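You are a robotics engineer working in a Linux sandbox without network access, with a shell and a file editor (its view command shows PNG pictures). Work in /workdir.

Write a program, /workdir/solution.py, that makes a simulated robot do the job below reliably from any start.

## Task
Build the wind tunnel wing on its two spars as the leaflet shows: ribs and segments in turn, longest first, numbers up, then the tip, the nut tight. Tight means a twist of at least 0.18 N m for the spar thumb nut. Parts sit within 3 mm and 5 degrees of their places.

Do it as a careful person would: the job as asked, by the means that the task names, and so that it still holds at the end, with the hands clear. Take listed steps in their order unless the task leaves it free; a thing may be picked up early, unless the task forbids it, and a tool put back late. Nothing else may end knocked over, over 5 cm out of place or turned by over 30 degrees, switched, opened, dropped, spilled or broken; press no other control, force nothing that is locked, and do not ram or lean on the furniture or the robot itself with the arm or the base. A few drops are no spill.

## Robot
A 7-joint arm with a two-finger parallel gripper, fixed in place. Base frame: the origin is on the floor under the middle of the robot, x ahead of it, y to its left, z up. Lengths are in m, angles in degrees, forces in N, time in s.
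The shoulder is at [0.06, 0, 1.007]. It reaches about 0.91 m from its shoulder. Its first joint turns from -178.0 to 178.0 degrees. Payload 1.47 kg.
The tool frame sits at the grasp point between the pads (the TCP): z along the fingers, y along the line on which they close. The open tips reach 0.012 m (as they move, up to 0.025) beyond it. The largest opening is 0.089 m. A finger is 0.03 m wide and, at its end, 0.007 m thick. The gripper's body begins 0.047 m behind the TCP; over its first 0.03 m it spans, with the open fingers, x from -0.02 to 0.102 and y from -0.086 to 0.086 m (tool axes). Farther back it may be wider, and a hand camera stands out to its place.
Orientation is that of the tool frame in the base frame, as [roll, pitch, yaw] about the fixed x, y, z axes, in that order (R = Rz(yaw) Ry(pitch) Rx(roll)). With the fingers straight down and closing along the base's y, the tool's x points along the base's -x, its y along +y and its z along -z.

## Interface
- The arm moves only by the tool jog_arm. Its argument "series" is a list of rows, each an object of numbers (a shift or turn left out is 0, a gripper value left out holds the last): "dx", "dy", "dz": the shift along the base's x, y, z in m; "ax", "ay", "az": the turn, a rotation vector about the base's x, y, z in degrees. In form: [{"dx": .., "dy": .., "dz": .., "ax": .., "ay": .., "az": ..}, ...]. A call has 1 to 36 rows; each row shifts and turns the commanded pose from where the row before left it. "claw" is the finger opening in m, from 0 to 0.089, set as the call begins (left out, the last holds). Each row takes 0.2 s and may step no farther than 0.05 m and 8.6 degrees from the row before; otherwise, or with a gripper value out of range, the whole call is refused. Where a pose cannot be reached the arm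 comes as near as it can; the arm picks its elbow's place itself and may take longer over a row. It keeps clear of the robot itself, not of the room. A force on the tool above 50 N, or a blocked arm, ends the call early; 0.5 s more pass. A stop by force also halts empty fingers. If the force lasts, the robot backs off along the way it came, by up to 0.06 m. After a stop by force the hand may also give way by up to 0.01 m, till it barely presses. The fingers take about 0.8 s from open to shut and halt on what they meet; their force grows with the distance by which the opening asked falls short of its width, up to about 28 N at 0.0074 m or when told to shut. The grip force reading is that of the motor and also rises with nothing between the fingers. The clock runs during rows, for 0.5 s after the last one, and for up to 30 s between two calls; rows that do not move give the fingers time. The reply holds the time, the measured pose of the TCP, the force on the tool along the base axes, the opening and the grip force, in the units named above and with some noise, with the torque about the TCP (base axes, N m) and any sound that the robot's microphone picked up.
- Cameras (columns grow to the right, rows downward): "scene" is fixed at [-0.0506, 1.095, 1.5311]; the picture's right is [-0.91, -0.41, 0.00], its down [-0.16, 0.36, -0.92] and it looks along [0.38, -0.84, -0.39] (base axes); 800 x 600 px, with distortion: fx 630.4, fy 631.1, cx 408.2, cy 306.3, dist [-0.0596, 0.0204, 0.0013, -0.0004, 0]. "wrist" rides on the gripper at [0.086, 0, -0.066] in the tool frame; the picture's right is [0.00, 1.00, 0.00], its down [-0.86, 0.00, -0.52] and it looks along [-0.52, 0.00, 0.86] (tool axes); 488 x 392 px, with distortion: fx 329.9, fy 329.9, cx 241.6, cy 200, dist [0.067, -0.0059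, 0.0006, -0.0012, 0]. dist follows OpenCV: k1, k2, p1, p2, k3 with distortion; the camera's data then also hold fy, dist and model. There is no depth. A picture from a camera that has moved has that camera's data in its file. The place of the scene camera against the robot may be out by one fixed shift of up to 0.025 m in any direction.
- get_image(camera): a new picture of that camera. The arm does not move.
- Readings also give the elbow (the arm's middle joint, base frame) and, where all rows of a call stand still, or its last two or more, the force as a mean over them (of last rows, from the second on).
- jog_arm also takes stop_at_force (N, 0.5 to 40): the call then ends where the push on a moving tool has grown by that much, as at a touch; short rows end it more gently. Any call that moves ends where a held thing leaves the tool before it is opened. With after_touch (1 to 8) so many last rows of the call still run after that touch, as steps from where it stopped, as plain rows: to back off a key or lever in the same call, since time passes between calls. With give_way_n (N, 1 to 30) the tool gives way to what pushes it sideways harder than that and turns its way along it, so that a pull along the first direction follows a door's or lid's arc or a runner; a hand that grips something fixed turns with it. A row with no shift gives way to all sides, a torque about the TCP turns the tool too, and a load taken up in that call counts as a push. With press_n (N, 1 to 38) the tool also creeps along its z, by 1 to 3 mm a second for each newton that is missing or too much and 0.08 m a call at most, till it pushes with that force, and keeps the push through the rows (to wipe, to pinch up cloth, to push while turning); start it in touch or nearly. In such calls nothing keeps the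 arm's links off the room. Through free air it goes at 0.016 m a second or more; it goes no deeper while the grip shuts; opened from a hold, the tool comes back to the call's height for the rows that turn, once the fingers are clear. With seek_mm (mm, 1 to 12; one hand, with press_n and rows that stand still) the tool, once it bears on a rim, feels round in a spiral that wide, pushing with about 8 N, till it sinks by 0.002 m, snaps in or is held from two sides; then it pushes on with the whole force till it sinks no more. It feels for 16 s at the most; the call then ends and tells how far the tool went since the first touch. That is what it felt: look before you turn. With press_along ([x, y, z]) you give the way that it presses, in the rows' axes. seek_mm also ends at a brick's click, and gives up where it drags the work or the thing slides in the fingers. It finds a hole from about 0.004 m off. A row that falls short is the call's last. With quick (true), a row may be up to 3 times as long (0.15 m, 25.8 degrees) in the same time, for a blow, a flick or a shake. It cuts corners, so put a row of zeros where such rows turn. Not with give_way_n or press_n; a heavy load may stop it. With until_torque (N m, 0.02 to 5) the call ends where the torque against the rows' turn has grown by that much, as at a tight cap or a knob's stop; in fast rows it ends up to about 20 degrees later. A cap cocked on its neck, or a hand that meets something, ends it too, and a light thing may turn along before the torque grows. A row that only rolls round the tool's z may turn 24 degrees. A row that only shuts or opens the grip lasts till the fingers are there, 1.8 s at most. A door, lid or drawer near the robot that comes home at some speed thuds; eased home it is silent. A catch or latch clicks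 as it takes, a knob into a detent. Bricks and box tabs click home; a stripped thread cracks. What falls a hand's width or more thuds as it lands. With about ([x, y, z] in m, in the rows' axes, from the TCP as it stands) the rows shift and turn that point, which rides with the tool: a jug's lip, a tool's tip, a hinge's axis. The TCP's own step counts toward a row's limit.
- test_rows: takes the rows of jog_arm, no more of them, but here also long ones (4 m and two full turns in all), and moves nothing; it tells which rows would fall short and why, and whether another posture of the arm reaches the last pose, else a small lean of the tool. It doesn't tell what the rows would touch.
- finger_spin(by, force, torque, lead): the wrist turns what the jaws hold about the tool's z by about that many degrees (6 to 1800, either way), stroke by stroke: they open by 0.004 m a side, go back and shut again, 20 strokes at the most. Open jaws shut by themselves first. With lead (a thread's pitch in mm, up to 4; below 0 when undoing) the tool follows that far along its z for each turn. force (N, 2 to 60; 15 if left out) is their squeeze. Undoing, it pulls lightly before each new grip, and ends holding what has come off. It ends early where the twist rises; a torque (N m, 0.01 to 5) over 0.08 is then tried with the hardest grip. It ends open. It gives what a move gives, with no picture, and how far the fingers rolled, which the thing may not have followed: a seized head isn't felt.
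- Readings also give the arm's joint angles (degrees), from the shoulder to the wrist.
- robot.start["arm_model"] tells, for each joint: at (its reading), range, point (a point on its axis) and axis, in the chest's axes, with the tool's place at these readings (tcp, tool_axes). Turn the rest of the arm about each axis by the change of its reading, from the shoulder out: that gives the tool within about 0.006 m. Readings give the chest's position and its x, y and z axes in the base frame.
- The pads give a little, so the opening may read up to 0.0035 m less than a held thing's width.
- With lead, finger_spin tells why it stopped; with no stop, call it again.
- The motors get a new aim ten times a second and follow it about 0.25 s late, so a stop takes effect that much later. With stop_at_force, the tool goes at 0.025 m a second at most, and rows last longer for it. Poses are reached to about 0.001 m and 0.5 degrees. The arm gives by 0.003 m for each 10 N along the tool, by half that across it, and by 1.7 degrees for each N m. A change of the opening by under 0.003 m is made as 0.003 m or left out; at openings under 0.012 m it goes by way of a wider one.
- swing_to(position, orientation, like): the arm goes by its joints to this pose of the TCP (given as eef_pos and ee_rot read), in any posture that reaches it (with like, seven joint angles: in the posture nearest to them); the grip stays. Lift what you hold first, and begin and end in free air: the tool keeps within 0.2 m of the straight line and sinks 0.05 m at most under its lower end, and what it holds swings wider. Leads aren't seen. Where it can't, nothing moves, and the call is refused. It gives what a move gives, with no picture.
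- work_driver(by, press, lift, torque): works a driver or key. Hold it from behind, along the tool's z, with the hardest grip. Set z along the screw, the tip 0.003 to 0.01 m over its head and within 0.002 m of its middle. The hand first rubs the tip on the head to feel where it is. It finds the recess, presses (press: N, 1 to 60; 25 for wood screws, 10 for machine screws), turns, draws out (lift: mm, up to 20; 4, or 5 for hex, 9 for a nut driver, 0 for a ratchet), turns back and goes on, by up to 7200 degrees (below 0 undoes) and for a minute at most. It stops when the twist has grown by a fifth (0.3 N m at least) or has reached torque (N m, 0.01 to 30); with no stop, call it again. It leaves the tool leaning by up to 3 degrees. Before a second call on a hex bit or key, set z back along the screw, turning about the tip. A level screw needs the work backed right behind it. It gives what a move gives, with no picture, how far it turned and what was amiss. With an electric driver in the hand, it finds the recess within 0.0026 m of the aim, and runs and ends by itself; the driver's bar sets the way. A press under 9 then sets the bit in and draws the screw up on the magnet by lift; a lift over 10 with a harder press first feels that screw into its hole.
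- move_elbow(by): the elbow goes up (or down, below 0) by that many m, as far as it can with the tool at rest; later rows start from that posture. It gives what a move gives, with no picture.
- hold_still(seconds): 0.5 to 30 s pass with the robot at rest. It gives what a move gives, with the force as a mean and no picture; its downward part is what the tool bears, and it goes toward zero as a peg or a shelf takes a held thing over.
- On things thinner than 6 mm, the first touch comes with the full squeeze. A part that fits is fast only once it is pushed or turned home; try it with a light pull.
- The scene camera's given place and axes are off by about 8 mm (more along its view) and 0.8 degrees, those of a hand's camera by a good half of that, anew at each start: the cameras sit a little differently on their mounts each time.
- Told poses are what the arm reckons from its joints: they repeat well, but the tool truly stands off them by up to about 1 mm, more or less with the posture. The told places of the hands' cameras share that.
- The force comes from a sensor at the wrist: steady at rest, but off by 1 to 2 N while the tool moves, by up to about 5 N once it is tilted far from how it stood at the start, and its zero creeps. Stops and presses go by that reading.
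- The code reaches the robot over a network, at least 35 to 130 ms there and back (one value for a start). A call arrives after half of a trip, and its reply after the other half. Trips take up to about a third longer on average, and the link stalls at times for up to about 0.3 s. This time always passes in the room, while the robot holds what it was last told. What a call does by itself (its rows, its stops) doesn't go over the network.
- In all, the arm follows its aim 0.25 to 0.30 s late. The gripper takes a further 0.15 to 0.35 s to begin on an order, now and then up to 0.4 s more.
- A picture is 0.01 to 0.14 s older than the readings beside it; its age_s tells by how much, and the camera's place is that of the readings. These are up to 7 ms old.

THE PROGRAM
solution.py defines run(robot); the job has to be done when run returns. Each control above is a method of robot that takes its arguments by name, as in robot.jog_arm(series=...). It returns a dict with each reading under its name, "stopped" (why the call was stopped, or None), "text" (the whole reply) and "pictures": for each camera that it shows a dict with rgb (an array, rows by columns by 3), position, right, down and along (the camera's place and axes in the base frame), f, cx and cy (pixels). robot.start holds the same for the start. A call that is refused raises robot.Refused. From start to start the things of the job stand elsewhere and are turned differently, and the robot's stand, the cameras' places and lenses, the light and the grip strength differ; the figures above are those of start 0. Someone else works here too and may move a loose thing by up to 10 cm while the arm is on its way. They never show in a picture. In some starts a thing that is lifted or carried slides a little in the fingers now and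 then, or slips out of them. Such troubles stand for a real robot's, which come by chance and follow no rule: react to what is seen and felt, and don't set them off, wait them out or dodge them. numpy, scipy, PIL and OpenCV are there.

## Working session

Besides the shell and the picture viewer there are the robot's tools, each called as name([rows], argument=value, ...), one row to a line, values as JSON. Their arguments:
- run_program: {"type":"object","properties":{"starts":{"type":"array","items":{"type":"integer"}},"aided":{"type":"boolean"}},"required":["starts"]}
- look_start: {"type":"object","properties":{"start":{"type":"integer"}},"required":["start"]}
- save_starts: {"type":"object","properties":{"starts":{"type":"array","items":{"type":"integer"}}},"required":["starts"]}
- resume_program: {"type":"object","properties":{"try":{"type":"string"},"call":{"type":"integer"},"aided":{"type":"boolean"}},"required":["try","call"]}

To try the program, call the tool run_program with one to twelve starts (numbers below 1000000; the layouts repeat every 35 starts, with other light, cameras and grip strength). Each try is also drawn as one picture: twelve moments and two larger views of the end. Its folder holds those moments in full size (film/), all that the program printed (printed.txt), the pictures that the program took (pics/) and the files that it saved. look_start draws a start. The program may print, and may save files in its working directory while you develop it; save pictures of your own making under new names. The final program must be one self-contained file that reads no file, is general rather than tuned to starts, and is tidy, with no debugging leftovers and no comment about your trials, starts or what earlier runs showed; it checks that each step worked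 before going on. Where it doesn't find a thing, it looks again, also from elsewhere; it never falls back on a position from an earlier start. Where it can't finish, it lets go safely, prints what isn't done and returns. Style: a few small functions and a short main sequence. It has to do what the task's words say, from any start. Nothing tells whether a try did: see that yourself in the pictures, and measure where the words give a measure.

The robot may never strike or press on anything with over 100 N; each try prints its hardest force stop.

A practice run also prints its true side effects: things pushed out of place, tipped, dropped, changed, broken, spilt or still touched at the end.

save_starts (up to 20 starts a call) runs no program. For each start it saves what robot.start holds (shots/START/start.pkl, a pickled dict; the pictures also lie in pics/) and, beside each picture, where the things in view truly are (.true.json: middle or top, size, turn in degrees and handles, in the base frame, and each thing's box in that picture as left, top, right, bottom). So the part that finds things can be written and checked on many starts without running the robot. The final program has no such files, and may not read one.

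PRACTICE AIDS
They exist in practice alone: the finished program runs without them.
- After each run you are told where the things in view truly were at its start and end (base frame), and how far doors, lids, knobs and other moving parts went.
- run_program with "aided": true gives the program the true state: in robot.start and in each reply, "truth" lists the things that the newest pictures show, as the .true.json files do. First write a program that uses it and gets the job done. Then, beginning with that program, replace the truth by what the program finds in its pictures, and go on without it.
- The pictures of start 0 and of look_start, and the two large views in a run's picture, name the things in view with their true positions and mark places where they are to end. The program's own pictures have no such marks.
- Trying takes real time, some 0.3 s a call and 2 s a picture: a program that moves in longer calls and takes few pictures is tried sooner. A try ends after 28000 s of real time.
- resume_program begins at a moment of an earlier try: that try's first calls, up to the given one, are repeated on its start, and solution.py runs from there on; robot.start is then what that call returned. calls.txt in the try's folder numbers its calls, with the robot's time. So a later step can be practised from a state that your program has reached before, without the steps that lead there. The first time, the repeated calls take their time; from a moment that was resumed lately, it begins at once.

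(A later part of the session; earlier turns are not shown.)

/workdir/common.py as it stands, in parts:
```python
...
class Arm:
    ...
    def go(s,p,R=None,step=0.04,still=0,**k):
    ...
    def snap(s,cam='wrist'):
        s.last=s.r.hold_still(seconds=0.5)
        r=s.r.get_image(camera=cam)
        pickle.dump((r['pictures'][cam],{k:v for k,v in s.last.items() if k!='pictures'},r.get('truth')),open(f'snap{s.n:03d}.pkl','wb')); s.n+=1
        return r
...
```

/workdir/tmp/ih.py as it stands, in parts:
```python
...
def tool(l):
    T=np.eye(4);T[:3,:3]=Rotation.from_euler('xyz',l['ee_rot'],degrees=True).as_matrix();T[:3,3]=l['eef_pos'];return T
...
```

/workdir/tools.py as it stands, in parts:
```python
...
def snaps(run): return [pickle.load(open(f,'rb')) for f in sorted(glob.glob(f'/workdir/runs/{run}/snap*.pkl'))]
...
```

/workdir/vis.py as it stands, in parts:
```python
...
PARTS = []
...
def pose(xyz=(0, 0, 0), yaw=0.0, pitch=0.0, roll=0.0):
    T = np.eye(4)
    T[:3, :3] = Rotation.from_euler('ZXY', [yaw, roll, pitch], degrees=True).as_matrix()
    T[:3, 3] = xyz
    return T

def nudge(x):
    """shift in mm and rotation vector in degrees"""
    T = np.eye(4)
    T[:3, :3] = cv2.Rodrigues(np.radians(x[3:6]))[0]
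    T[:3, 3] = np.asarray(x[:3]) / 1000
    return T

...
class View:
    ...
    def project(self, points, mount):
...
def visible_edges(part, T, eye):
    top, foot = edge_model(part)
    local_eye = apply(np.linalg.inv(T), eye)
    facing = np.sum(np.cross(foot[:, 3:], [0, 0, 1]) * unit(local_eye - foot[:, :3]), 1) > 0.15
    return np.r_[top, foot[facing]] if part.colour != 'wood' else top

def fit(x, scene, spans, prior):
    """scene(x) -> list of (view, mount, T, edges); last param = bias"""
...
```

run_program(starts=[2])

```text
start 2: the program ran to its end; ended at 28 s after 37 calls; force stops 0; side effects: none; picture: runs/010_start2/film.png
truly, at the start (base frame, m): first wing rib middle [0.491, 0.188, 0.746], turned 0.0 degrees; first wing segment middle [0.39, -0.137, 0.74], turned 86.0 degrees; second wing rib middle [0.49, 0.306, 0.746], turned 0.0 degrees; second wing segment middle [0.572, -0.458, 0.741], turned -179.0 degrees; third wing rib middle [0.492, 0.011, 0.746], turned 0.0 degrees; third wing segment middle [0.481, -0.363, 0.74], turned 21.0 degrees; fourth wing rib middle [0.491, 0.129, 0.746], turned 0.0 degrees; fourth wing segment middle [0.479, -0.523, 0.74], turned 1.0 degrees; fifth wing rib middle [0.492, -0.048, 0.746], turned 0.0 degrees; fifth wing segment middle [0.613, -0.258, 0.74], turned -6.0 degrees; sixth wing rib middle [0.491, 0.07, 0.746], turned 0.0 degrees; sixth wing segment middle [0.528, -0.18, 0.74], turned 5.0 degrees; seventh wing rib middle [0.49, 0.247, 0.746], turned 0.0 degrees; seventh wing segment middle [0.44, -0.287, 0.74], turned 10.0 degrees; wing tip middle [0.607, -0.353, 0.736], turned -117.0 degrees; spar thumb nut middle [0.437, -0.45, 0.737], turned 65.0 degrees
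truly, at the end (base frame, m): first wing rib middle [0.491, 0.188, 0.746], turned 0.0 degrees; first wing segment middle [0.39, -0.137, 0.74], turned 86.0 degrees; second wing rib middle [0.49, 0.306, 0.746], turned 0.0 degrees; second wing segment middle [0.572, -0.458, 0.741], turned -179.0 degrees; third wing rib middle [0.492, 0.011, 0.746], turned 0.0 degrees; third wing segment middle [0.481, -0.363, 0.74], turned 21.0 degrees; fourth wing rib middle [0.491, 0.129, 0.746], turned 0.0 degrees; fourth wing segment middle [0.479, -0.523, 0.74], turned 1.0 degrees; fifth wing rib middle [0.492, -0.048, 0.746], turned 0.0 degrees; fifth wing segment middle [0.613, -0.258, 0.74], turned -6.0 degrees; sixth wing rib middle [0.491, 0.07, 0.746], turned 0.0 degrees; sixth wing segment middle [0.528, -0.18, 0.74], turned 5.0 degrees; seventh wing rib middle [0.49, 0.247, 0.746], turned 0.0 degrees; seventh wing segment middle [0.44, -0.287, 0.74], turned 10.0 degrees; wing tip middle [0.607, -0.353, 0.736], turned -117.0 degrees; spar thumb nut middle [0.437, -0.45, 0.737], turned 65.0 degrees
991] [179.9, 12.0, 90.0] [0.6194 0.0981 1.0463] [ 0.0861 -0.0002 -0.0666] [-0.5174 -0.0016  0.8558] [-0.0015  1.      0.0009] 0.02
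    [0.6197, -0.0, 0.9991] [179.9, 12.0, 90.0] [0.6194 0.0981 1.0463] [ 0.0861 -0.0002 -0.0666] [-0.5175 -0.0016  0.8557] [-0.0015  1.      0.001 ] 0.033
    [0.6197, -0.0, 0.9991] [179.9, 12.0, 90.0] [0.6193 0.0981 1.0463] [ 0.0861 -0.0003 -0.0666] [-0.5174 -0.0016  0.8558] [-0.0014  1.      0.001 ] 0.046
go [0.62  0.    0.998] err [-0.3 -0.1  0. ] [-0.  -0.1  0. ]  F [0.1, -0.1, 0.0] T [0.0, 0.02, 0.02] op 0.0889 0.1 q [  9.  17.  -5.  91. -11.  73. -83.] t 15.2
    [0.6197, -0.0001, 0.9981] [179.9, 12.0, 90.0] [0.6194 0.0982 1.0454] [ 0.0863 -0.0002 -0.0667] [-0.5172 -0.0016  0.8558] [-0.0013  1.      0.001 ] 0.034
    [0.6197, -0.0001, 0.9981] [179.9, 12.0, 90.0] [0.6194 0.0982 1.0454] [ 0.0863 -0.0002 -0.0667] [-0.5172 -0.0016  0.8558] [-0.0014  1.      0.001 ] 0.034
    [0.6197, -0.0001, 0.9981] [179.9, 12.0, 90.0] [0.6194 0.0982 1.0453] [ 0.0863 -0.0002 -0.0666] [-0.5172 -0.0016  0.8558] [-0.0014  1.      0.0011] 0.033
go [0.622 0.    0.998] err [ 0.   0.2 -0.1] [-0.  -0.1  0. ]  F [0.0, 0.1, -0.1] T [-0.01, -0.01, 0.01] op 0.0889 0.1 q [  9.  18.  -5.  90. -11.  74. -83.] t 19.5
    [0.6219, 0.0003, 0.9982] [179.9, 12.0, 90.0] [0.6216 0.0984 1.0456] [ 0.0861 -0.0002 -0.0668] [-0.5171 -0.0013  0.8559] [-0.0013  1.      0.0008] 0.017
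    [0.6219, 0.0003, 0.9981] [179.9, 12.0, 90.0] [0.6216 0.0984 1.0455] [ 0.0861 -0.0002 -0.0668] [-0.5173 -0.0014  0.8558] [-0.0014  1.      0.0009] 0.041
    [0.6219, 0.0003, 0.9981] [179.9, 12.0, 90.0] [0.6216 0.0984 1.0455] [ 0.0861 -0.0002 -0.0668] [-0.5173 -0.0014  0.8558] [-0.0014  1.      0.0009] 0.041
go [0.624 0.    0.998] err [-0.2 -0.2  0.2] [-0.  -0.1  0. ]  F [-0.1, 0.3, -0.1] T [-0.06, -0.01, 0.01] op 0.0889 0.0 q [  9.  18.  -5.  89. -11.  74. -83.] t 23.8
    [0.6238, -0.0001, 0.9983] [179.9, 12.0, 90.0] [0.6235 0.098  1.0456] [ 0.0861 -0.0002 -0.0667] [-0.5175 -0.0015  0.8557] [-0.0014  1.      0.001 ] 0.028
    [0.6238, -0.0001, 0.9983] [179.9, 12.0, 90.0] [0.6235 0.098  1.0456] [ 0.0861 -0.0002 -0.0667] [-0.5175 -0.0015  0.8557] [-0.0013  1.      0.001 ] 0.018
    [0.6238, -0.0001, 0.9983] [179.9, 12.0, 90.0] [0.6235 0.098  1.0456] [ 0.0861 -0.0002 -0.0667] [-0.5175 -0.0015  0.8557] [-0.0013  1.      0.0011] 0.041
go [0.626 0.    0.998] err [0.2 0.  0.5] [-0.  -0.1  0. ]  F [-0.1, 0.0, 0.0] T [-0.02, -0.02, 0.01] op 0.0889 0.0 q [  9.  18.  -5.  89. -11.  74. -83.] t 28.1
```

```bash
cd /workdir; cat > tmp/sh.py <<'E'
import sys; sys.path.insert(0,'/workdir')
from tools import *
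from vis import *
S=snaps(sys.argv[1])
g0=None
M=nudge([-0.9,1.1,-3.0,.445,.13,.28])
for p,l,t in S:
    v=View(p)
    T0=pose([0.4647,-0.048,0.744],0.3)
    out=[]
    for part,T0 in ((PARTS[8],pose([0.4647,-0.048,0.744],0.3)),(PARTS[11],pose([0.5027,-0.1822,0.73],5.03))):
        E=visible_edges(part,T0,v.told[:3,3])
        x,q,sd=fit(np.zeros(7),lambda x:[(v,M,T0@nudge(x),E)],(4,2,2),np.array([5,5,.001,.001,.001,5,.3]))
        out+=[x[[0,1,5]].round(2),round(q,2),v.project((T0@nudge(x))[None,:3,3],M).round(2)]
    print(out)
E
python3 tmp/sh.py 010_start2 | sed 's/array//g;s/np.float64//g'
```

```text
[([-0.39, -1.21, -0.01]), np.float32(1.0), ([[80.67, 99.08]]), ([-0.23, -0.05, -0.11]), np.float32(1.0), ([[150.62, 192.59]])]
[([-0.45, -1.25, -0.  ]), np.float32(1.0), ([[80.67, 99.11]]), ([-0.3 , -0.09, -0.12]), np.float32(1.0), ([[150.6 , 192.61]])]
[([-0.45, -1.21, -0.01]), np.float32(1.0), ([[80.66, 99.11]]), ([-0.3 , -0.02, -0.12]), np.float32(1.0), ([[150.59, 192.6 ]])]
[([-0.18, -1.26,  0.03]), np.float32(1.0), ([[80.29, 99.57]]), ([-0.04, -0.02, -0.12]), np.float32(1.0), ([[150.43, 193.08]])]
[([-0.2 , -1.32,  0.03]), np.float32(1.0), ([[80.31, 99.55]]), ([-0.06, -0.11, -0.08]), np.float32(1.0), ([[150.45, 193.08]])]
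[([-0.29, -1.29,  0.03]), np.float32(1.0), ([[80.31, 99.58]]), ([-0.13, -0.06, -0.09]), np.float32(1.0), ([[150.45, 193.1 ]])]
[([-0.2 , -1.13,  0.01]), np.float32(1.0), ([[ 79.93, 100.02]]), ([ 0.01,  0.13, -0.11]), np.float32(1.0), ([[150.28, 193.57]])]
[([-0.21, -1.13,  0.02]), np.float32(1.0), ([[ 79.94, 100.03]]), ([-0.03,  0.14, -0.12]), np.float32(1.0), ([[150.28, 193.57]])]
[([-0.19, -1.1 ,  0.03]), np.float32(1.0), ([[ 79.94, 100.03]]), ([-0.  ,  0.21, -0.11]), np.float32(1.0), ([[150.29, 193.57]])]
[([-0.2 , -1.2 ,  0.02]), np.float32(1.0), ([[ 77.67, 100.21]]), ([-0.03,  0.03, -0.1 ]), np.float32(1.0), ([[148.55, 193.7 ]])]
[([-0.23, -1.23,  0.02]), np.float32(1.0), ([[ 77.67, 100.23]]), ([-0.07, -0.02, -0.07]), np.float32(1.0), ([[148.56, 193.73]])]
[([-0.22, -1.21,  0.02]), np.float32(1.0), ([[ 77.67, 100.23]]), ([-0.05,  0.  , -0.08]), np.float32(1.0), ([[148.57, 193.72]])]
[([-0.36, -1.37,  0.04]), np.float32(1.0), ([[75.44, 99.78]]), ([-0.19, -0.18, -0.07]), np.float32(1.0), ([[146.98, 193.45]])]
[([-0.36, -1.37,  0.04]), np.float32(1.0), ([[75.43, 99.78]]), ([-0.17, -0.19, -0.07]), np.float32(1.0), ([[146.97, 193.45]])]
[([-0.38, -1.38,  0.04]), np.float32(1.0), ([[75.44, 99.79]]), ([-0.2 , -0.19, -0.08]), np.float32(1.0), ([[146.98, 193.45]])]
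```

```bash
cd /workdir; cat > tmp/ct.py <<'E'
import sys; sys.path.insert(0,'/workdir');sys.path.insert(0,'/workdir/tmp')
from ih import *
for run in sys.argv[1:]:
  for p,l,t in snaps(run):
    v=View(p);C=np.linalg.inv(tool(l))@v.told
    print(l['eef_pos'],l['ee_rot'],(C[:3,3]*1000).round(1),np.degrees(cv2.Rodrigues(C[:3,:3]@np.array([[0,1,0],[-0.8558,0,-0.5173],[-0.5173,0,0.8558]]))[0].ravel()).round(2),l['contact_force'],l['joint angles'])
E
python3 tmp/ct.py 008_start2 009_start2 006_start2
```

```text
[0.4391, 0.1867, 0.8255] [179.8, 12.0, -179.7] [ 86.4  -0.2 -67.1] [-0.01  0.01  0.  ] [0.1, 0.2, 0.1] [30.0, -0.1, -3.0, 147.2, -13.6, 22.6, -141.3]
[0.4393, 0.1866, 0.7656] [179.8, 12.0, -179.7] [ 87.   -0.1 -66.9] [0.02 0.02 0.04] [0.2, 0.3, -0.1] [30.2, 10.8, -4.8, 147.4, -20.7, 11.5, -134.8]
[0.4393, 0.1867, 0.8254] [179.8, 12.0, -179.7] [ 86.9   0.3 -67. ] [0.02 0.04 0.02] [0.2, 0.3, -0.1] [28.4, 0.0, -1.4, 147.1, -13.7, 22.6, -141.1]
[0.6505, -0.0696, 0.9811] [179.9, 12.1, 89.9] [ 86.   -0.5 -66.8] [-0.02  0.01  0.03] [0.1, 0.1, -0.1] [4.7, 23.6, -8.9, 84.7, -9.0, 71.3, -90.5]
[0.651, -0.0696, 0.9603] [179.9, 12.1, 89.9] [ 86.3  -0.5 -66.8] [-0.02  0.    0.03] [-0.1, 0.3, -0.2] [4.6, 24.3, -8.7, 87.1, -9.2, 68.3, -89.9]
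[0.6513, -0.0695, 0.9602] [179.5, 12.3, 89.8] [ 86.   -0.4 -66.9] [ 0.    0.02 -0.01] [-0.6, 0.9, 8.4] [4.7, 24.1, -8.7, 87.6, -9.4, 67.7, -89.6]
[0.5019, 0.129, 0.852] [-180.0, -14.9, 180.0] [ 87.2  -0.2 -66.9] [-0.02  0.06  0.04] [0.2, 0.1, -0.3] [18.6, 17.2, -4.3, 113.1, 5.4, 64.4, -168.7]
[0.433, 0.1296, 0.8566] [179.9, 14.9, 179.8] [ 86.6  -0.  -66.8] [0.   0.03 0.09] [0.1, 0.1, -0.1] [20.6, -11.3, -0.6, 154.2, -12.9, 23.6, -148.5]
[0.4787, 0.142, 0.851] [-180.0, 0.1, 134.9] [ 86.6  -0.3 -66.9] [-0.02  0.03 -0.01] [0.1, 0.1, -0.2] [18.7, 4.5, 0.1, 132.4, -0.2, 43.0, -116.1]
[0.4917, 0.1283, 0.8517] [-179.8, -10.1, 89.7] [ 86.4  -0.4 -67.2] [ 0.01 -0.    0.05] [0.2, 0.3, -0.1] [15.7, 4.9, -2.6, 132.6, 15.3, 41.4, -88.1]
[0.4908, 0.1295, 0.8516] [-179.8, -10.0, 45.1] [ 86.    0.2 -67.1] [0.06 0.03 0.08] [0.2, -0.1, 0.0] [18.2, 1.5, -2.9, 138.8, 10.1, 31.5, -38.0]
[0.4906, 0.1299, 0.8522] [180.0, -10.0, 0.0] [ 86.1   0.2 -67. ] [ 0.02 -0.    0.04] [0.2, 0.1, 0.0] [19.9, 0.9, -2.4, 139.8, -5.9, 29.9, 22.4]
[0.4918, 0.1311, 0.852] [179.8, -10.1, -89.8] [ 86.9   0.3 -67.1] [-0.08  0.02  0.03] [0.1, 0.1, -0.4] [24.3, 8.4, -3.7, 126.7, -11.7, 49.3, 118.4]
[0.6508, -0.0426, 0.9999] [-179.9, 11.7, 89.9] [ 86.   0. -67.] [-0.01  0.02  0.07] [0.2, 0.2, -0.2] [33.4, 29.7, -44.9, 81.5, 9.1, 75.3, -99.3]
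[0.6115, -0.0427, 1.0006] [-179.9, 11.7, 89.9] [ 86.2  -0.3 -66.5] [-0.01  0.02  0.08] [-0.1, -0.1, 0.1] [39.6, 20.4, -46.9, 93.4, 3.2, 71.4, -96.2]
[0.6912, -0.0426, 1.0006] [-179.9, 11.7, 89.9] [ 86.   -0.4 -66.6] [-0.01  0.03  0.08] [0.1, 0.1, 0.0] [25.1, 38.9, -40.6, 66.1, 12.6, 81.0, -100.0]
[0.6511, 0.0013, 0.9598] [-179.9, 11.7, 89.9] [ 86.4  -0.4 -67.2] [0.   0.03 0.07] [-0.1, 0.0, -0.3] [38.0, 31.2, -44.3, 85.9, 10.1, 70.6, -95.0]
[0.6116, 0.0017, 0.9606] [-179.9, 11.7, 89.9] [ 86.1  -0.4 -66.9] [-0.01  0.04  0.09] [0.1, 0.0, 0.0] [44.0, 22.4, -46.5, 97.5, 4.7, 66.8, -91.9]
[0.691, 0.001, 0.9602] [-179.9, 11.7, 89.9] [ 86.1  -0.4 -66.7] [0.01 0.02 0.08] [-0.1, 0.0, -0.1] [31.2, 40.2, -42.1, 71.6, 14.4, 76.1, -96.6]
[0.6016, -0.0486, 0.9605] [-179.7, 11.8, -179.9] [ 86.4  -0.3 -66.9] [-0.05  0.08  0.01] [-0.1, 0.4, -0.2] [102.7, -55.3, -83.4, 109.2, -61.8, 74.6, -146.6]
[0.4035, -0.1312, 0.837] [-179.8, -15.2, -160.0] [ 86.8   0.  -66.8] [-0.07 -0.02  0.01] [-0.1, 0.2, -0.1] [35.0, 2.4, -51.3, 137.2, -8.9, 53.8, 149.6]
[0.3913, -0.1304, 0.838] [-179.8, -10.2, -90.0] [ 86.8   0.2 -66.9] [-0.    0.01  0.04] [0.0, 0.0, 0.0] [37.2, -17.8, -56.0, 151.4, -38.1, 41.8, 101.6]
[0.4535, -0.2809, 0.8366] [180.0, -15.2, -160.0] [ 86.9   0.1 -66.7] [-0.07  0.05  0.04] [0.2, 0.1, -0.2] [20.6, 32.2, -57.1, 113.7, 16.9, 58.2, 115.6]
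[0.4408, -0.2811, 0.8381] [-180.0, -10.4, -90.0] [ 86.7   0.3 -66.9] [-0.04 -0.07  0.01] [-0.2, 0.0, -0.1] [15.8, 13.0, -49.7, 132.0, 2.1, 33.9, 55.6]
[0.6198, -0.3472, 0.8334] [-180.0, -15.1, -160.1] [ 87.   -0.  -66.8] [-0.01  0.05 -0.  ] [-0.2, 0.1, -0.3] [-9.4, 64.5, -43.4, 49.5, 26.1, 84.7, 120.4]
[0.6074, -0.3478, 0.8344] [-179.9, -10.2, -90.2] [ 86.8   0.3 -66.9] [-0.06  0.01  0.06] [-0.1, 0.0, -0.3] [-3.7, 44.5, -35.2, 85.3, 19.1, 52.1, 49.6]
[0.4497, -0.4445, 0.8344] [179.9, -15.2, -160.0] [ 87.1  -0.2 -66.8] [-0.07  0.02  0.02] [-0.4, 0.1, -0.4] [-6.7, 49.3, -51.7, 87.1, 24.7, 65.9, 99.8]
[0.4367, -0.4443, 0.8357] [179.9, -10.2, -90.1] [ 86.9   0.2 -66.8] [-0.   -0.04  0.  ] [-0.1, -0.3, -0.2] [-13.9, 31.2, -37.6, 107.6, 17.5, 40.6, 31.2]
```

```bash
cd /workdir; cat common.py > solution.py; cat >> solution.py <<'E'
def run(robot):
    a=Arm(robot)
    a.go(a.p+[0,0,0.003])
    c=a.p.copy()
    for d in ([0.002,0,0],[-0.002,0,0],[0,0.003,0],[0,-0.002,0]):
        a.go(c+[0,0.001,0]+d,step=0.0005,still=3)
    a.go(c+[0.0,0.0012,0]); a.snap()
    for i in range(4):
        a.go(a.p+[0,0,-0.002],still=2)
        if a.last['contact_force'][2]>5: return
    c=a.p.copy()
    for d in ([0.002,0,0],[-0.002,0,0],[0,0.002,0],[0,-0.002,0],[0,0,0]):
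        a.go(c+d,step=0.0005,still=3)
    for z in (0.90,0.86,0.82,0.78,0.756):
        r=a.go(a.p+[0,0,z+0.0216-a.p[2]],step=0.004,stop_at_force=6)
        if r['stopped']: break
    a.snap(); a.snap('scene')
    a.go(a.p,claw=0.05,still=4); a.snap()
    a.go(a.p+[0,0.05,0.03]); a.snap()
    a.go(a.p+[0,0,0.2]); a.snap()
E
```

```text
(no output)
```

resume_program(try="008_start2", call=22)

```text
start 2: the program ran to its end; ended at 80 s after 33 calls; force stops 0; side effects: none; picture: runs/011_start2/film.png
truly, at the start (base frame, m): first wing rib middle [0.491, 0.188, 0.746], turned 0.0 degrees; first wing segment middle [0.39, -0.137, 0.74], turned 86.0 degrees; second wing rib middle [0.49, 0.306, 0.746], turned 0.0 degrees; second wing segment middle [0.572, -0.458, 0.741], turned -179.0 degrees; third wing rib middle [0.492, 0.011, 0.746], turned 0.0 degrees; third wing segment middle [0.481, -0.363, 0.74], turned 21.0 degrees; fourth wing rib middle [0.491, 0.129, 0.746], turned 0.0 degrees; fourth wing segment middle [0.479, -0.523, 0.74], turned 1.0 degrees; fifth wing rib middle [0.492, -0.048, 0.746], turned 0.0 degrees; fifth wing segment middle [0.613, -0.258, 0.74], turned -6.0 degrees; sixth wing rib middle [0.491, 0.07, 0.746], turned 0.0 degrees; sixth wing segment middle [0.528, -0.18, 0.74], turned 5.0 degrees; seventh wing rib middle [0.49, 0.247, 0.746], turned 0.0 degrees; seventh wing segment middle [0.44, -0.287, 0.74], turned 10.0 degrees; wing tip middle [0.607, -0.353, 0.736], turned -117.0 degrees; spar thumb nut middle [0.437, -0.45, 0.737], turned 65.0 degrees
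truly, at the end (base frame, m): first wing rib middle [0.651, -0.12, 0.75], turned -90.0 degrees; first wing segment middle [0.39, -0.137, 0.74], turned 86.0 degrees; second wing rib middle [0.49, 0.307, 0.746], turned 0.0 degrees; second wing segment middle [0.572, -0.458, 0.741], turned -179.0 degrees; third wing rib middle [0.492, 0.012, 0.746], turned 0.0 degrees; third wing segment middle [0.481, -0.363, 0.74], turned 21.0 degrees; fourth wing rib middle [0.491, 0.13, 0.746], turned 0.0 degrees; fourth wing segment middle [0.479, -0.523, 0.74], turned 1.0 degrees; fifth wing rib middle [0.492, -0.047, 0.746], turned 0.0 degrees; fifth wing segment middle [0.613, -0.258, 0.74], turned -6.0 degrees; sixth wing rib middle [0.491, 0.071, 0.746], turned 0.0 degrees; sixth wing segment middle [0.528, -0.18, 0.74], turned 5.0 degrees; seventh wing rib middle [0.49, 0.248, 0.746], turned 0.0 degrees; seventh wing segment middle [0.44, -0.287, 0.74], turned 10.0 degrees; wing tip middle [0.607, -0.353, 0.736], turned -117.0 degrees; spar thumb nut middle [0.437, -0.45, 0.737], turned 65.0 degrees
 op 0.0353 20.1 q [  5.  24.  -9.  87.  -9.  68. -90.] t 46.1
go [ 0.6511 -0.0684  0.9594] err [ 0.2 -0.3 -0.1] [0. 0. 0.]  F [0.1, 0.3, -0.1] T [-0.04, 0.0, 0.01] op 0.0353 19.5 q [  5.  24.  -9.  87.  -9.  68. -90.] t 47.3
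go [ 0.6511 -0.0684  0.9574] err [ 0.5 -0.2 -0.3] [0. 0. 0.]  F [-0.1, 0.2, -0.3] T [-0.04, -0.02, 0.0] op 0.0353 20.1 q [  5.  24.  -9.  87.  -9.  68. -90.] t 48.5
go [ 0.6511 -0.0684  0.9554] err [ 0.2 -0.4 -0.4] [0. 0. 0.]  F [0.0, -0.1, -0.1] T [0.01, -0.01, 0.01] op 0.0353 20.0 q [  5.  24.  -9.  88.  -9.  68. -90.] t 49.7
go [ 0.6531 -0.0684  0.9554] err [-1.2 -0.6 -0.5] [-0.1  0.3 -0.5]  F [-6.2, 0.6, 1.2] T [-0.03, 0.1, -0.21] op 0.0353 20.0 q [  5.  25.  -9.  87.  -9.  68. -89.] t 51.9
go [ 0.6491 -0.0684  0.9554] err [ 1.4 -0.4  0.5] [-0.  -0.1  0. ]  F [1.5, 0.0, 0.3] T [-0.04, -0.05, 0.04] op 0.0353 19.6 q [  5.  24.  -8.  88.  -9.  67. -90.] t 55.0
go [ 0.6511 -0.0664  0.9554] err [ 0.4 -1.7 -0.4] [-0.2  0.  -0.1]  F [-0.7, -2.4, 0.0] T [-0.08, -0.02, 0.0] op 0.0353 19.6 q [  5.  25.  -8.  88.  -9.  68. -89.] t 57.4
go [ 0.6511 -0.0704  0.9554] err [ 0.4  1.  -0.5] [-0.  -0.  -0.1]  F [-1.8, 1.7, 0.2] T [0.04, 0.03, -0.07] op 0.0353 19.7 q [  4.  25.  -8.  87.  -9.  68. -90.] t 60.4
go [ 0.6511 -0.0684  0.9554] err [ 0.3 -1.  -0.6] [0. 0. 0.]  F [-0.5, 0.5, -0.2] T [0.0, -0.02, -0.01] op 0.0353 19.5 q [  4.  25.  -8.  88.  -9.  68. -90.] t 62.6
go [ 0.6511 -0.0684  0.9216] err [ 0.4 -0.7 -0.5] [-0.1  0.  -0.1]  F [-1.1, -0.1, 0.0] T [-0.04, 0.05, -0.05] op 0.0353 19.1 q [  4.  26.  -8.  91. -10.  63. -88.] t 65.0
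go [ 0.6511 -0.0684  0.8816] err [0.4 0.2 0. ] [0. 0. 0.]  F [-0.2, 0.0, 0.0] T [-0.01, 0.0, 0.01] op 0.0353 20.2 q [  4.  28.  -8.  94. -10.  57. -88.] t 67.8
go [ 0.6511 -0.0684  0.8416] err [ 0.5 -0.3 26.5] [0. 0. 0.] stopped in row 6: the force on the tool  F [-0.6, 0.4, 0.5] T [-0.05, 0.05, -0.04] op 0.0353 20.3 q [  4.  29.  -8.  95. -10.  56. -87.] t 69.7
     ["joints allow a turn about the tool's z of", 'stopped in row 6']
go [ 0.6516 -0.0687  0.8681] err [ 0.  -0.1  0. ] [0. 0. 0.]  F [-0.2, 0.2, -0.5] T [-0.05, -0.02, 0.01] op 0.0498 0.1 q [  4.  29.  -8.  95. -10.  56. -87.] t 74.0
go [ 0.6516 -0.0187  0.8981] err [-0.4 -0.5 -0.3] [-0.1 -0.1 -0.1]  F [0.0, 0.1, 0.1] T [-0.04, 0.01, 0.0] op 0.0498 0.2 q [  8.  27.  -7.  93. -11.  61. -83.] t 76.2
go [ 0.6516 -0.0187  1.0981] err [ 0.4  0.1 -1.1] [0. 0. 0.]  F [0.1, 0.0, -0.3] T [0.0, 0.0, 0.0] op 0.0498 0.1 q [  7.  26.  -6.  61. -10.  93. -88.] t 79.2
```

```bash
cd /workdir && ls && cat common.py && cat vis.py && cat tools.py
```

```text
common.py
pics
runs
shots
solution.py
start0
tmp
tools.py
vis.py
import numpy as np, cv2, pickle
from scipy.spatial.transform import Rotation as Rot
from scipy.optimize import least_squares
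np.set_printoptions(precision=4,suppress=True,linewidth=200)
def rot_of(r): return Rot.from_euler('xyz', r['ee_rot'], degrees=True)
def down(yaw=0, tilt=0, lean=0):
    """tool down; camera on -x side for yaw 0; tilt>0: wrist towards camera side; lean>0: wrist toward the part's -y"""
    return Rot.from_euler('ZXY',[yaw,lean,180-tilt],degrees=True)
CAM=np.array([0.086,0,-0.066]); LOOK=np.array([-0.5173,0,0.8558])
def tipd(w): return np.sqrt(0.055**2-(w/2-0.009)**2)-0.030
class Arm:
    def __init__(s, robot):
        s.r=robot; s.last=robot.start; s.n=0
        s.sync()
        s.model=robot.start.get('arm_model'); s.chest=np.array(robot.start['chest position'])
    def sync(s):
        s.p=np.array(s.last['eef_pos']); s.R=rot_of(s.last)
    def fk(s,q):
        m=s.model; p=np.array(m['tcp']); R=Rot.from_matrix(np.array(m['tool_axes']).T)
        for a,c,d in reversed(list(zip(m['axis'],m['point'],q-np.array(m['at'])))):
            T=Rot.from_rotvec(np.array(a)*d,degrees=True); p=T.apply(p-c)+c; R=T*R
        return p+s.chest,R
    def ik(s,p,R):
        az=np.degrees(np.arctan2(p[1],p[0]-0.06)); x=R.apply([1,0,0])
        q7=(az-np.degrees(np.arctan2(x[1],x[0]))+180)%360-180
        def f(q):
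            P,Q=s.fk(q); return np.r_[(P-p)*1000,(Q*R.inv()).as_rotvec()*300,q[2]*0.01]
        lim=np.array(s.model['range'])
        r=least_squares(f,[az,30,0,80,0,70,np.clip(q7,-160,160)],bounds=(lim[:,0]+8,lim[:,1]-8))
        return r.x,r.cost
    def swing(s,p,R):
        q,c=s.ik(np.array(p),R)
        s.last=s.r.swing_to(position=list(map(float,p)),orientation=R.as_euler('xyz',degrees=True).tolist(),like=q.tolist())
        s.p=np.array(p,float); s.R=R
        s.log('swing %s %.2f'%(q.round(),c),p)
    def log(s,w,p):
        l=s.last
        print(w,np.round(p,4),'err',np.round((l['eef_pos']-s.p)*1000,1),np.round((rot_of(l)*s.R.inv()).as_rotvec(degrees=True),1),(l['stopped'] or '')[:40],'F',l['contact_force'],'T',l['wrist_torque'],'op',l['opening'],l['grasp_force'],'q',np.round(l['joint angles']),'t',l['t'])
    def rows(s,p,R,step=0.04,turn=8):
        d=np.array(p)-s.p; a=(R*s.R.inv()).as_rotvec(degrees=True)
        n=int(max(1,np.ceil(np.linalg.norm(d)/step),np.ceil(np.linalg.norm(a)/turn)))
        return [dict(zip(('dx','dy','dz','ax','ay','az'),map(float,np.r_[d,a]/n)))]*n
    def go(s,p,R=None,step=0.04,still=0,**k):
        R=s.R if R is None else R
        rows=s.rows(p,R,step)+[{}]*still
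        for i in range(0,len(rows),36):
            s.last=s.r.jog_arm(series=rows[i:i+36],**k)
            if s.last['stopped']: break
        s.p=np.array(p,float); s.R=R
        s.log('go',p)
        if s.last['stopped'] or np.linalg.norm(s.last['eef_pos']-s.p)>0.003:
            print('   ',s.last['text'].split('\n')[0][:200] if not s.last['stopped'] else '',[k for k in s.last if k not in s.r.start]); s.sync()
        return s.last
    def snap(s,cam='wrist'):
        s.last=s.r.hold_still(seconds=0.5)
        r=s.r.get_image(camera=cam)
        pickle.dump((r['pictures'][cam],{k:v for k,v in s.last.items() if k!='pictures'},r.get('truth')),open(f'snap{s.n:03d}.pkl','wb')); s.n+=1
        return r
def aim(X,d,R): return np.array(X)-R.apply(CAM+d*LOOK)
def reach(p,R):
    V=np.array(p)-[0.06,0,1.007]; z=R.apply([0,0,1]); a=0.247-V@z; rho=np.sqrt(V@V-(V@z)**2)
    return np.hypot(rho-0.076,a)
def turn_to(a,p,yaw0,yaw1,tilt,lean=0):
    n=int(np.ceil(abs(yaw1-yaw0)/100))or 1; p0=a.p.copy()
    for i in range(1,n+1): a.go(p0+(np.array(p)-p0)*i/n,down(yaw0+(yaw1-yaw0)*i/n,tilt,lean))
def settle(a,p,R):
    for i in range(5):
        e=np.array(p)-a.last['eef_pos']
        if np.linalg.norm(e[:2])<0.0003: break
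        a.go(a.p+e*0.7)
import numpy as np, cv2
from collections import namedtuple
from functools import lru_cache
from scipy.ndimage import gaussian_filter1d
from scipy.optimize import least_squares
from scipy.spatial.transform import Rotation

TABLE = 0.730
Part = namedtuple('Part', 'name colour chord top_chord height')
PARTS = []
for n, c in enumerate(np.linspace(0.160, 0.106, 7)):
    PARTS.append(Part(f'rib {c * 1000:.0f}', 'wood', c, c, 0.005))
    PARTS.append(Part(f'segment {c * 1000:.0f}', 'white' if n < 5 else 'orange', c, c - 0.009, 0.021))
PARTS.append(Part('tip', 'black', 0.097, 0.091, 0.012))
SPAR_GAP = 0.030

def pose(xyz=(0, 0, 0), yaw=0.0, pitch=0.0, roll=0.0):
    T = np.eye(4)
    T[:3, :3] = Rotation.from_euler('ZXY', [yaw, roll, pitch], degrees=True).as_matrix()
    T[:3, 3] = xyz
    return T

def nudge(x):
    """shift in mm and rotation vector in degrees"""
    T = np.eye(4)
    T[:3, :3] = cv2.Rodrigues(np.radians(x[3:6]))[0]
    T[:3, 3] = np.asarray(x[:3]) / 1000
    return T

def apply(T, points):
    return np.asarray(points) @ T[:3, :3].T + T[:3, 3]

def unit(v):
    return v / np.maximum(np.linalg.norm(v, axis=-1, keepdims=True), 1e-12)

class View:
    def __init__(self, picture):
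        self.image = picture['rgb'].astype(np.float32) / 255
        self.told = np.eye(4)
        self.told[:3] = np.array([picture[k] for k in ('right', 'down', 'along', 'position')]).T
        self.focal = np.array([picture['f'], picture['fy']])
        self.centre = np.array([picture['cx'], picture['cy']])
        self.dist = np.array(picture['dist'], float)

    def project(self, points, mount):
        camera = self.told @ mount
        local = (points - camera[:3, 3]) @ camera[:3, :3]
        x, y = np.clip(local[:, :2] / np.maximum(local[:, 2:], 1e-3), -2, 2).T
        k1, k2, p1, p2 = self.dist[:4]
        r = x * x + y * y
        gain = 1 + k1 * r + k2 * r * r
        return np.c_[x * gain + 2 * p1 * x * y + p2 * (r + 2 * x * x),
                     y * gain + p1 * (r + 2 * y * y) + 2 * p2 * x * y] * self.focal + self.centre

    def find_edges(self, pixels, normals, span):
        steps = np.arange(-span - 2, span + 2.01, 0.25)
        grid = (pixels[:, None] + steps[:, None] * normals[:, None]).astype(np.float32)
        profile = cv2.remap(self.image, grid[..., 0], grid[..., 1], cv2.INTER_CUBIC)
        slope = 4 * np.linalg.norm(gaussian_filter1d(profile, 2.4, axis=1, order=1), axis=2)
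        peaks = (slope[:, 8:-8] >= slope[:, 7:-9]) & (slope[:, 8:-8] >= slope[:, 9:-7])
        score = peaks * (np.sqrt(slope) * np.exp(-0.5 * (steps / span) ** 2))[:, 8:-8]
        i, k = np.arange(len(pixels)), score.argmax(1) + 8
        a, b, c = slope[i, k - 1], slope[i, k], slope[i, k + 1]
        offset = steps[k] + 0.125 * np.clip((a - c) / (a - 2 * b + c - 1e-9), -1, 1)
        return offset, np.clip(b / 0.06, 0, 1) * peaks.any(1)

def airfoil(chord):
    u = (1 - np.cos(np.linspace(0, np.pi, 19))) / 2
    half = 1.095 * chord * (0.2969 * np.sqrt(u) - 0.126 * u - 0.3516 * u**2 + 0.2843 * u**3 - 0.1036 * u**4) + 0.0006 * u
    return np.c_[(np.r_[u, u[::-1]] - 0.28) * chord, np.r_[-half, half[::-1]]]

def circle(x, radius):
    a = np.linspace(0, 2 * np.pi, 9)
    return np.c_[x + radius * np.cos(a), radius * np.sin(a)]

def along(line, z):
    a, b = line[:-1], line[1:]
    keep = np.linalg.norm(b - a, axis=1) > 0.0015
    a, b = a[keep], b[keep]
    points = np.concatenate([a + (b - a) * f for f in (0.17, 0.5, 0.83)])
    return np.c_[points, np.full(len(points), z), np.tile(unit(b - a), (3, 1)), np.zeros(len(points))]

def ring(x, radius, z, way):
    a = way*np.linspace(0, 2 * np.pi, 20, endpoint=False)
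    return np.c_[x + radius * np.cos(a), radius * np.sin(a), 0*a+z, -way*np.sin(a), way*np.cos(a), 0*a]

@lru_cache(None)
def edge_model(part):
    top = np.r_[along(airfoil(part.top_chord), part.height), ring(0, 0.0035, part.height, -1), ring(SPAR_GAP, 0.003, part.height, -1)]
    return top, along(airfoil(part.chord), 0)

def visible_edges(part, T, eye):
    top, foot = edge_model(part)
    local_eye = apply(np.linalg.inv(T), eye)
    facing = np.sum(np.cross(foot[:, 3:], [0, 0, 1]) * unit(local_eye - foot[:, :3]), 1) > 0.15
    return np.r_[top, foot[facing]] if part.colour != 'wood' else top

def fit(x, scene, spans, prior):
    """scene(x) -> list of (view, mount, T, edges); last param = bias"""
    x0 = np.array(x, float)
    for span in spans:
        found = []
        for view, mount, T, edges in scene(x):
            pixels = view.project(apply(T, edges[:, :3]), mount)
            way = unit(view.project(apply(T, edges[:, :3] + 1e-4 * edges[:, 3:]), mount) - pixels)
            normals = np.c_[way[:, 1], -way[:, 0]]
            offset, weight = view.find_edges(pixels, normals, span)
            inside = np.all((pixels > 4) & (pixels < np.array(view.image.shape[1::-1]) - 5), 1)
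            found.append((edges[:, :3], pixels + offset[:, None] * normals, normals, weight * inside))
        def misses(x):
            return np.concatenate([np.sum((view.project(apply(T, points), mount) - target) * normals, 1) + x[-1]
                                   for (view, mount, T, _), (points, target, normals, _) in zip(scene(x), found)])
        strength = np.concatenate([f[3] for f in found])
        for _ in range(3):
            miss = misses(x)
            J = np.array([(misses(x + 0.01 * e) - miss) / 0.01 for e in np.eye(len(x))]).T
            w = strength / (1 + (miss / max(0.4, span / 4)) ** 2)
            H = J.T @ (J * w[:, None]) + np.diag(1 / np.square(prior))
            x = x - np.linalg.solve(H, J.T @ (w * miss) + (x - x0) / np.square(prior))
    return x, np.sum(strength * (abs(miss) < 0.8)) / len(miss), np.sqrt(np.diag(np.linalg.inv(H)))
import pickle, json, numpy as np, cv2
def load(i): return pickle.load(open(f'/workdir/shots/{i}/start.pkl','rb'))
def truth(i):
    d={}
    for c in ('scene','wrist'):
        for t in json.load(open(f'/workdir/shots/{i}/pics/000_{c}.true.json'))['things']:
            d[t['name']]=t
    return d
def save(p,rgb): cv2.imwrite(p,np.ascontiguousarray(rgb[...,::-1]) if rgb.ndim==3 else rgb)
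def montage(ims,cols):
    h=max(i.shape[0] for i in ims); w=max(i.shape[1] for i in ims)
    rows=(len(ims)+cols-1)//cols
    out=np.zeros((rows*h,cols*w,3),np.uint8)
    for k,i in enumerate(ims):
        if i.ndim==2: i=np.dstack([i]*3)
        out[k//cols*h:k//cols*h+i.shape[0],k%cols*w:k%cols*w+i.shape[1]]=i
    return out
def cam_of(run,n):
    p=json.load(open(f'/workdir/runs/{run}/pics/{n}.json'))
    p={k:(np.array(v) if isinstance(v,list) else v) for k,v in p.items()}
    p['rgb']=cv2.imread(f'/workdir/runs/{run}/pics/{n}.png')[...,::-1].copy()
    return p
def KD(p): return np.array([[p['f'],0,p['cx']],[0,p['fy'],p['cy']],[0,0,1.]]),np.array(p['dist'],float)
def RC(p): return np.array([p['right'],p['down'],p['along']]).T
def ray(p,uv):
    K,D=KD(p); n=cv2.undistortPoints(np.array(uv,float).reshape(-1,1,2),K,D).reshape(-1,2)
    d=np.c_[n,np.ones(len(n))]@RC(p).T
    return d/np.linalg.norm(d,axis=1)[:,None]
def onz(p,uv,z):
    d=ray(p,uv); return p['position']+d*((z-p['position'][2])/d[:,2])[:,None]
def proj(p,X):
    K,D=KD(p); Xc=(np.array(X,float).reshape(-1,3)-p['position'])@RC(p)
    return cv2.projectPoints(Xc,np.zeros(3),np.zeros(3),K,D)[0].reshape(-1,2)
def tri(ps,uvs):
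    A=np.zeros((3,3));b=np.zeros(3)
    for p,uv in zip(ps,uvs):
        d=ray(p,uv)[0];M=np.eye(3)-np.outer(d,d);A+=M;b+=M@p['position']
    X=np.linalg.solve(A,b)
    return X,[np.round(proj(p,X)[0]-uv,1) for p,uv in zip(ps,uvs)]
def ortho(p,c,z,yaw,w,h,res):
    u,v=np.meshgrid((np.arange(w)-w/2+.5)*res,-(np.arange(h)-h/2+.5)*res)
    cs,sn=np.cos(np.radians(yaw)),np.sin(np.radians(yaw))
    X=np.stack([c[0]+cs*u-sn*v,c[1]+sn*u+cs*v,0*u+z],-1)
    m=proj(p,X).reshape(h,w,2).astype(np.float32)
    return cv2.remap(p['rgb'],m[...,0],m[...,1],cv2.INTER_CUBIC)
import glob
def snaps(run): return [pickle.load(open(f,'rb')) for f in sorted(glob.glob(f'/workdir/runs/{run}/snap*.pkl'))]
np.set_printoptions(precision=4,suppress=True,linewidth=200)
```

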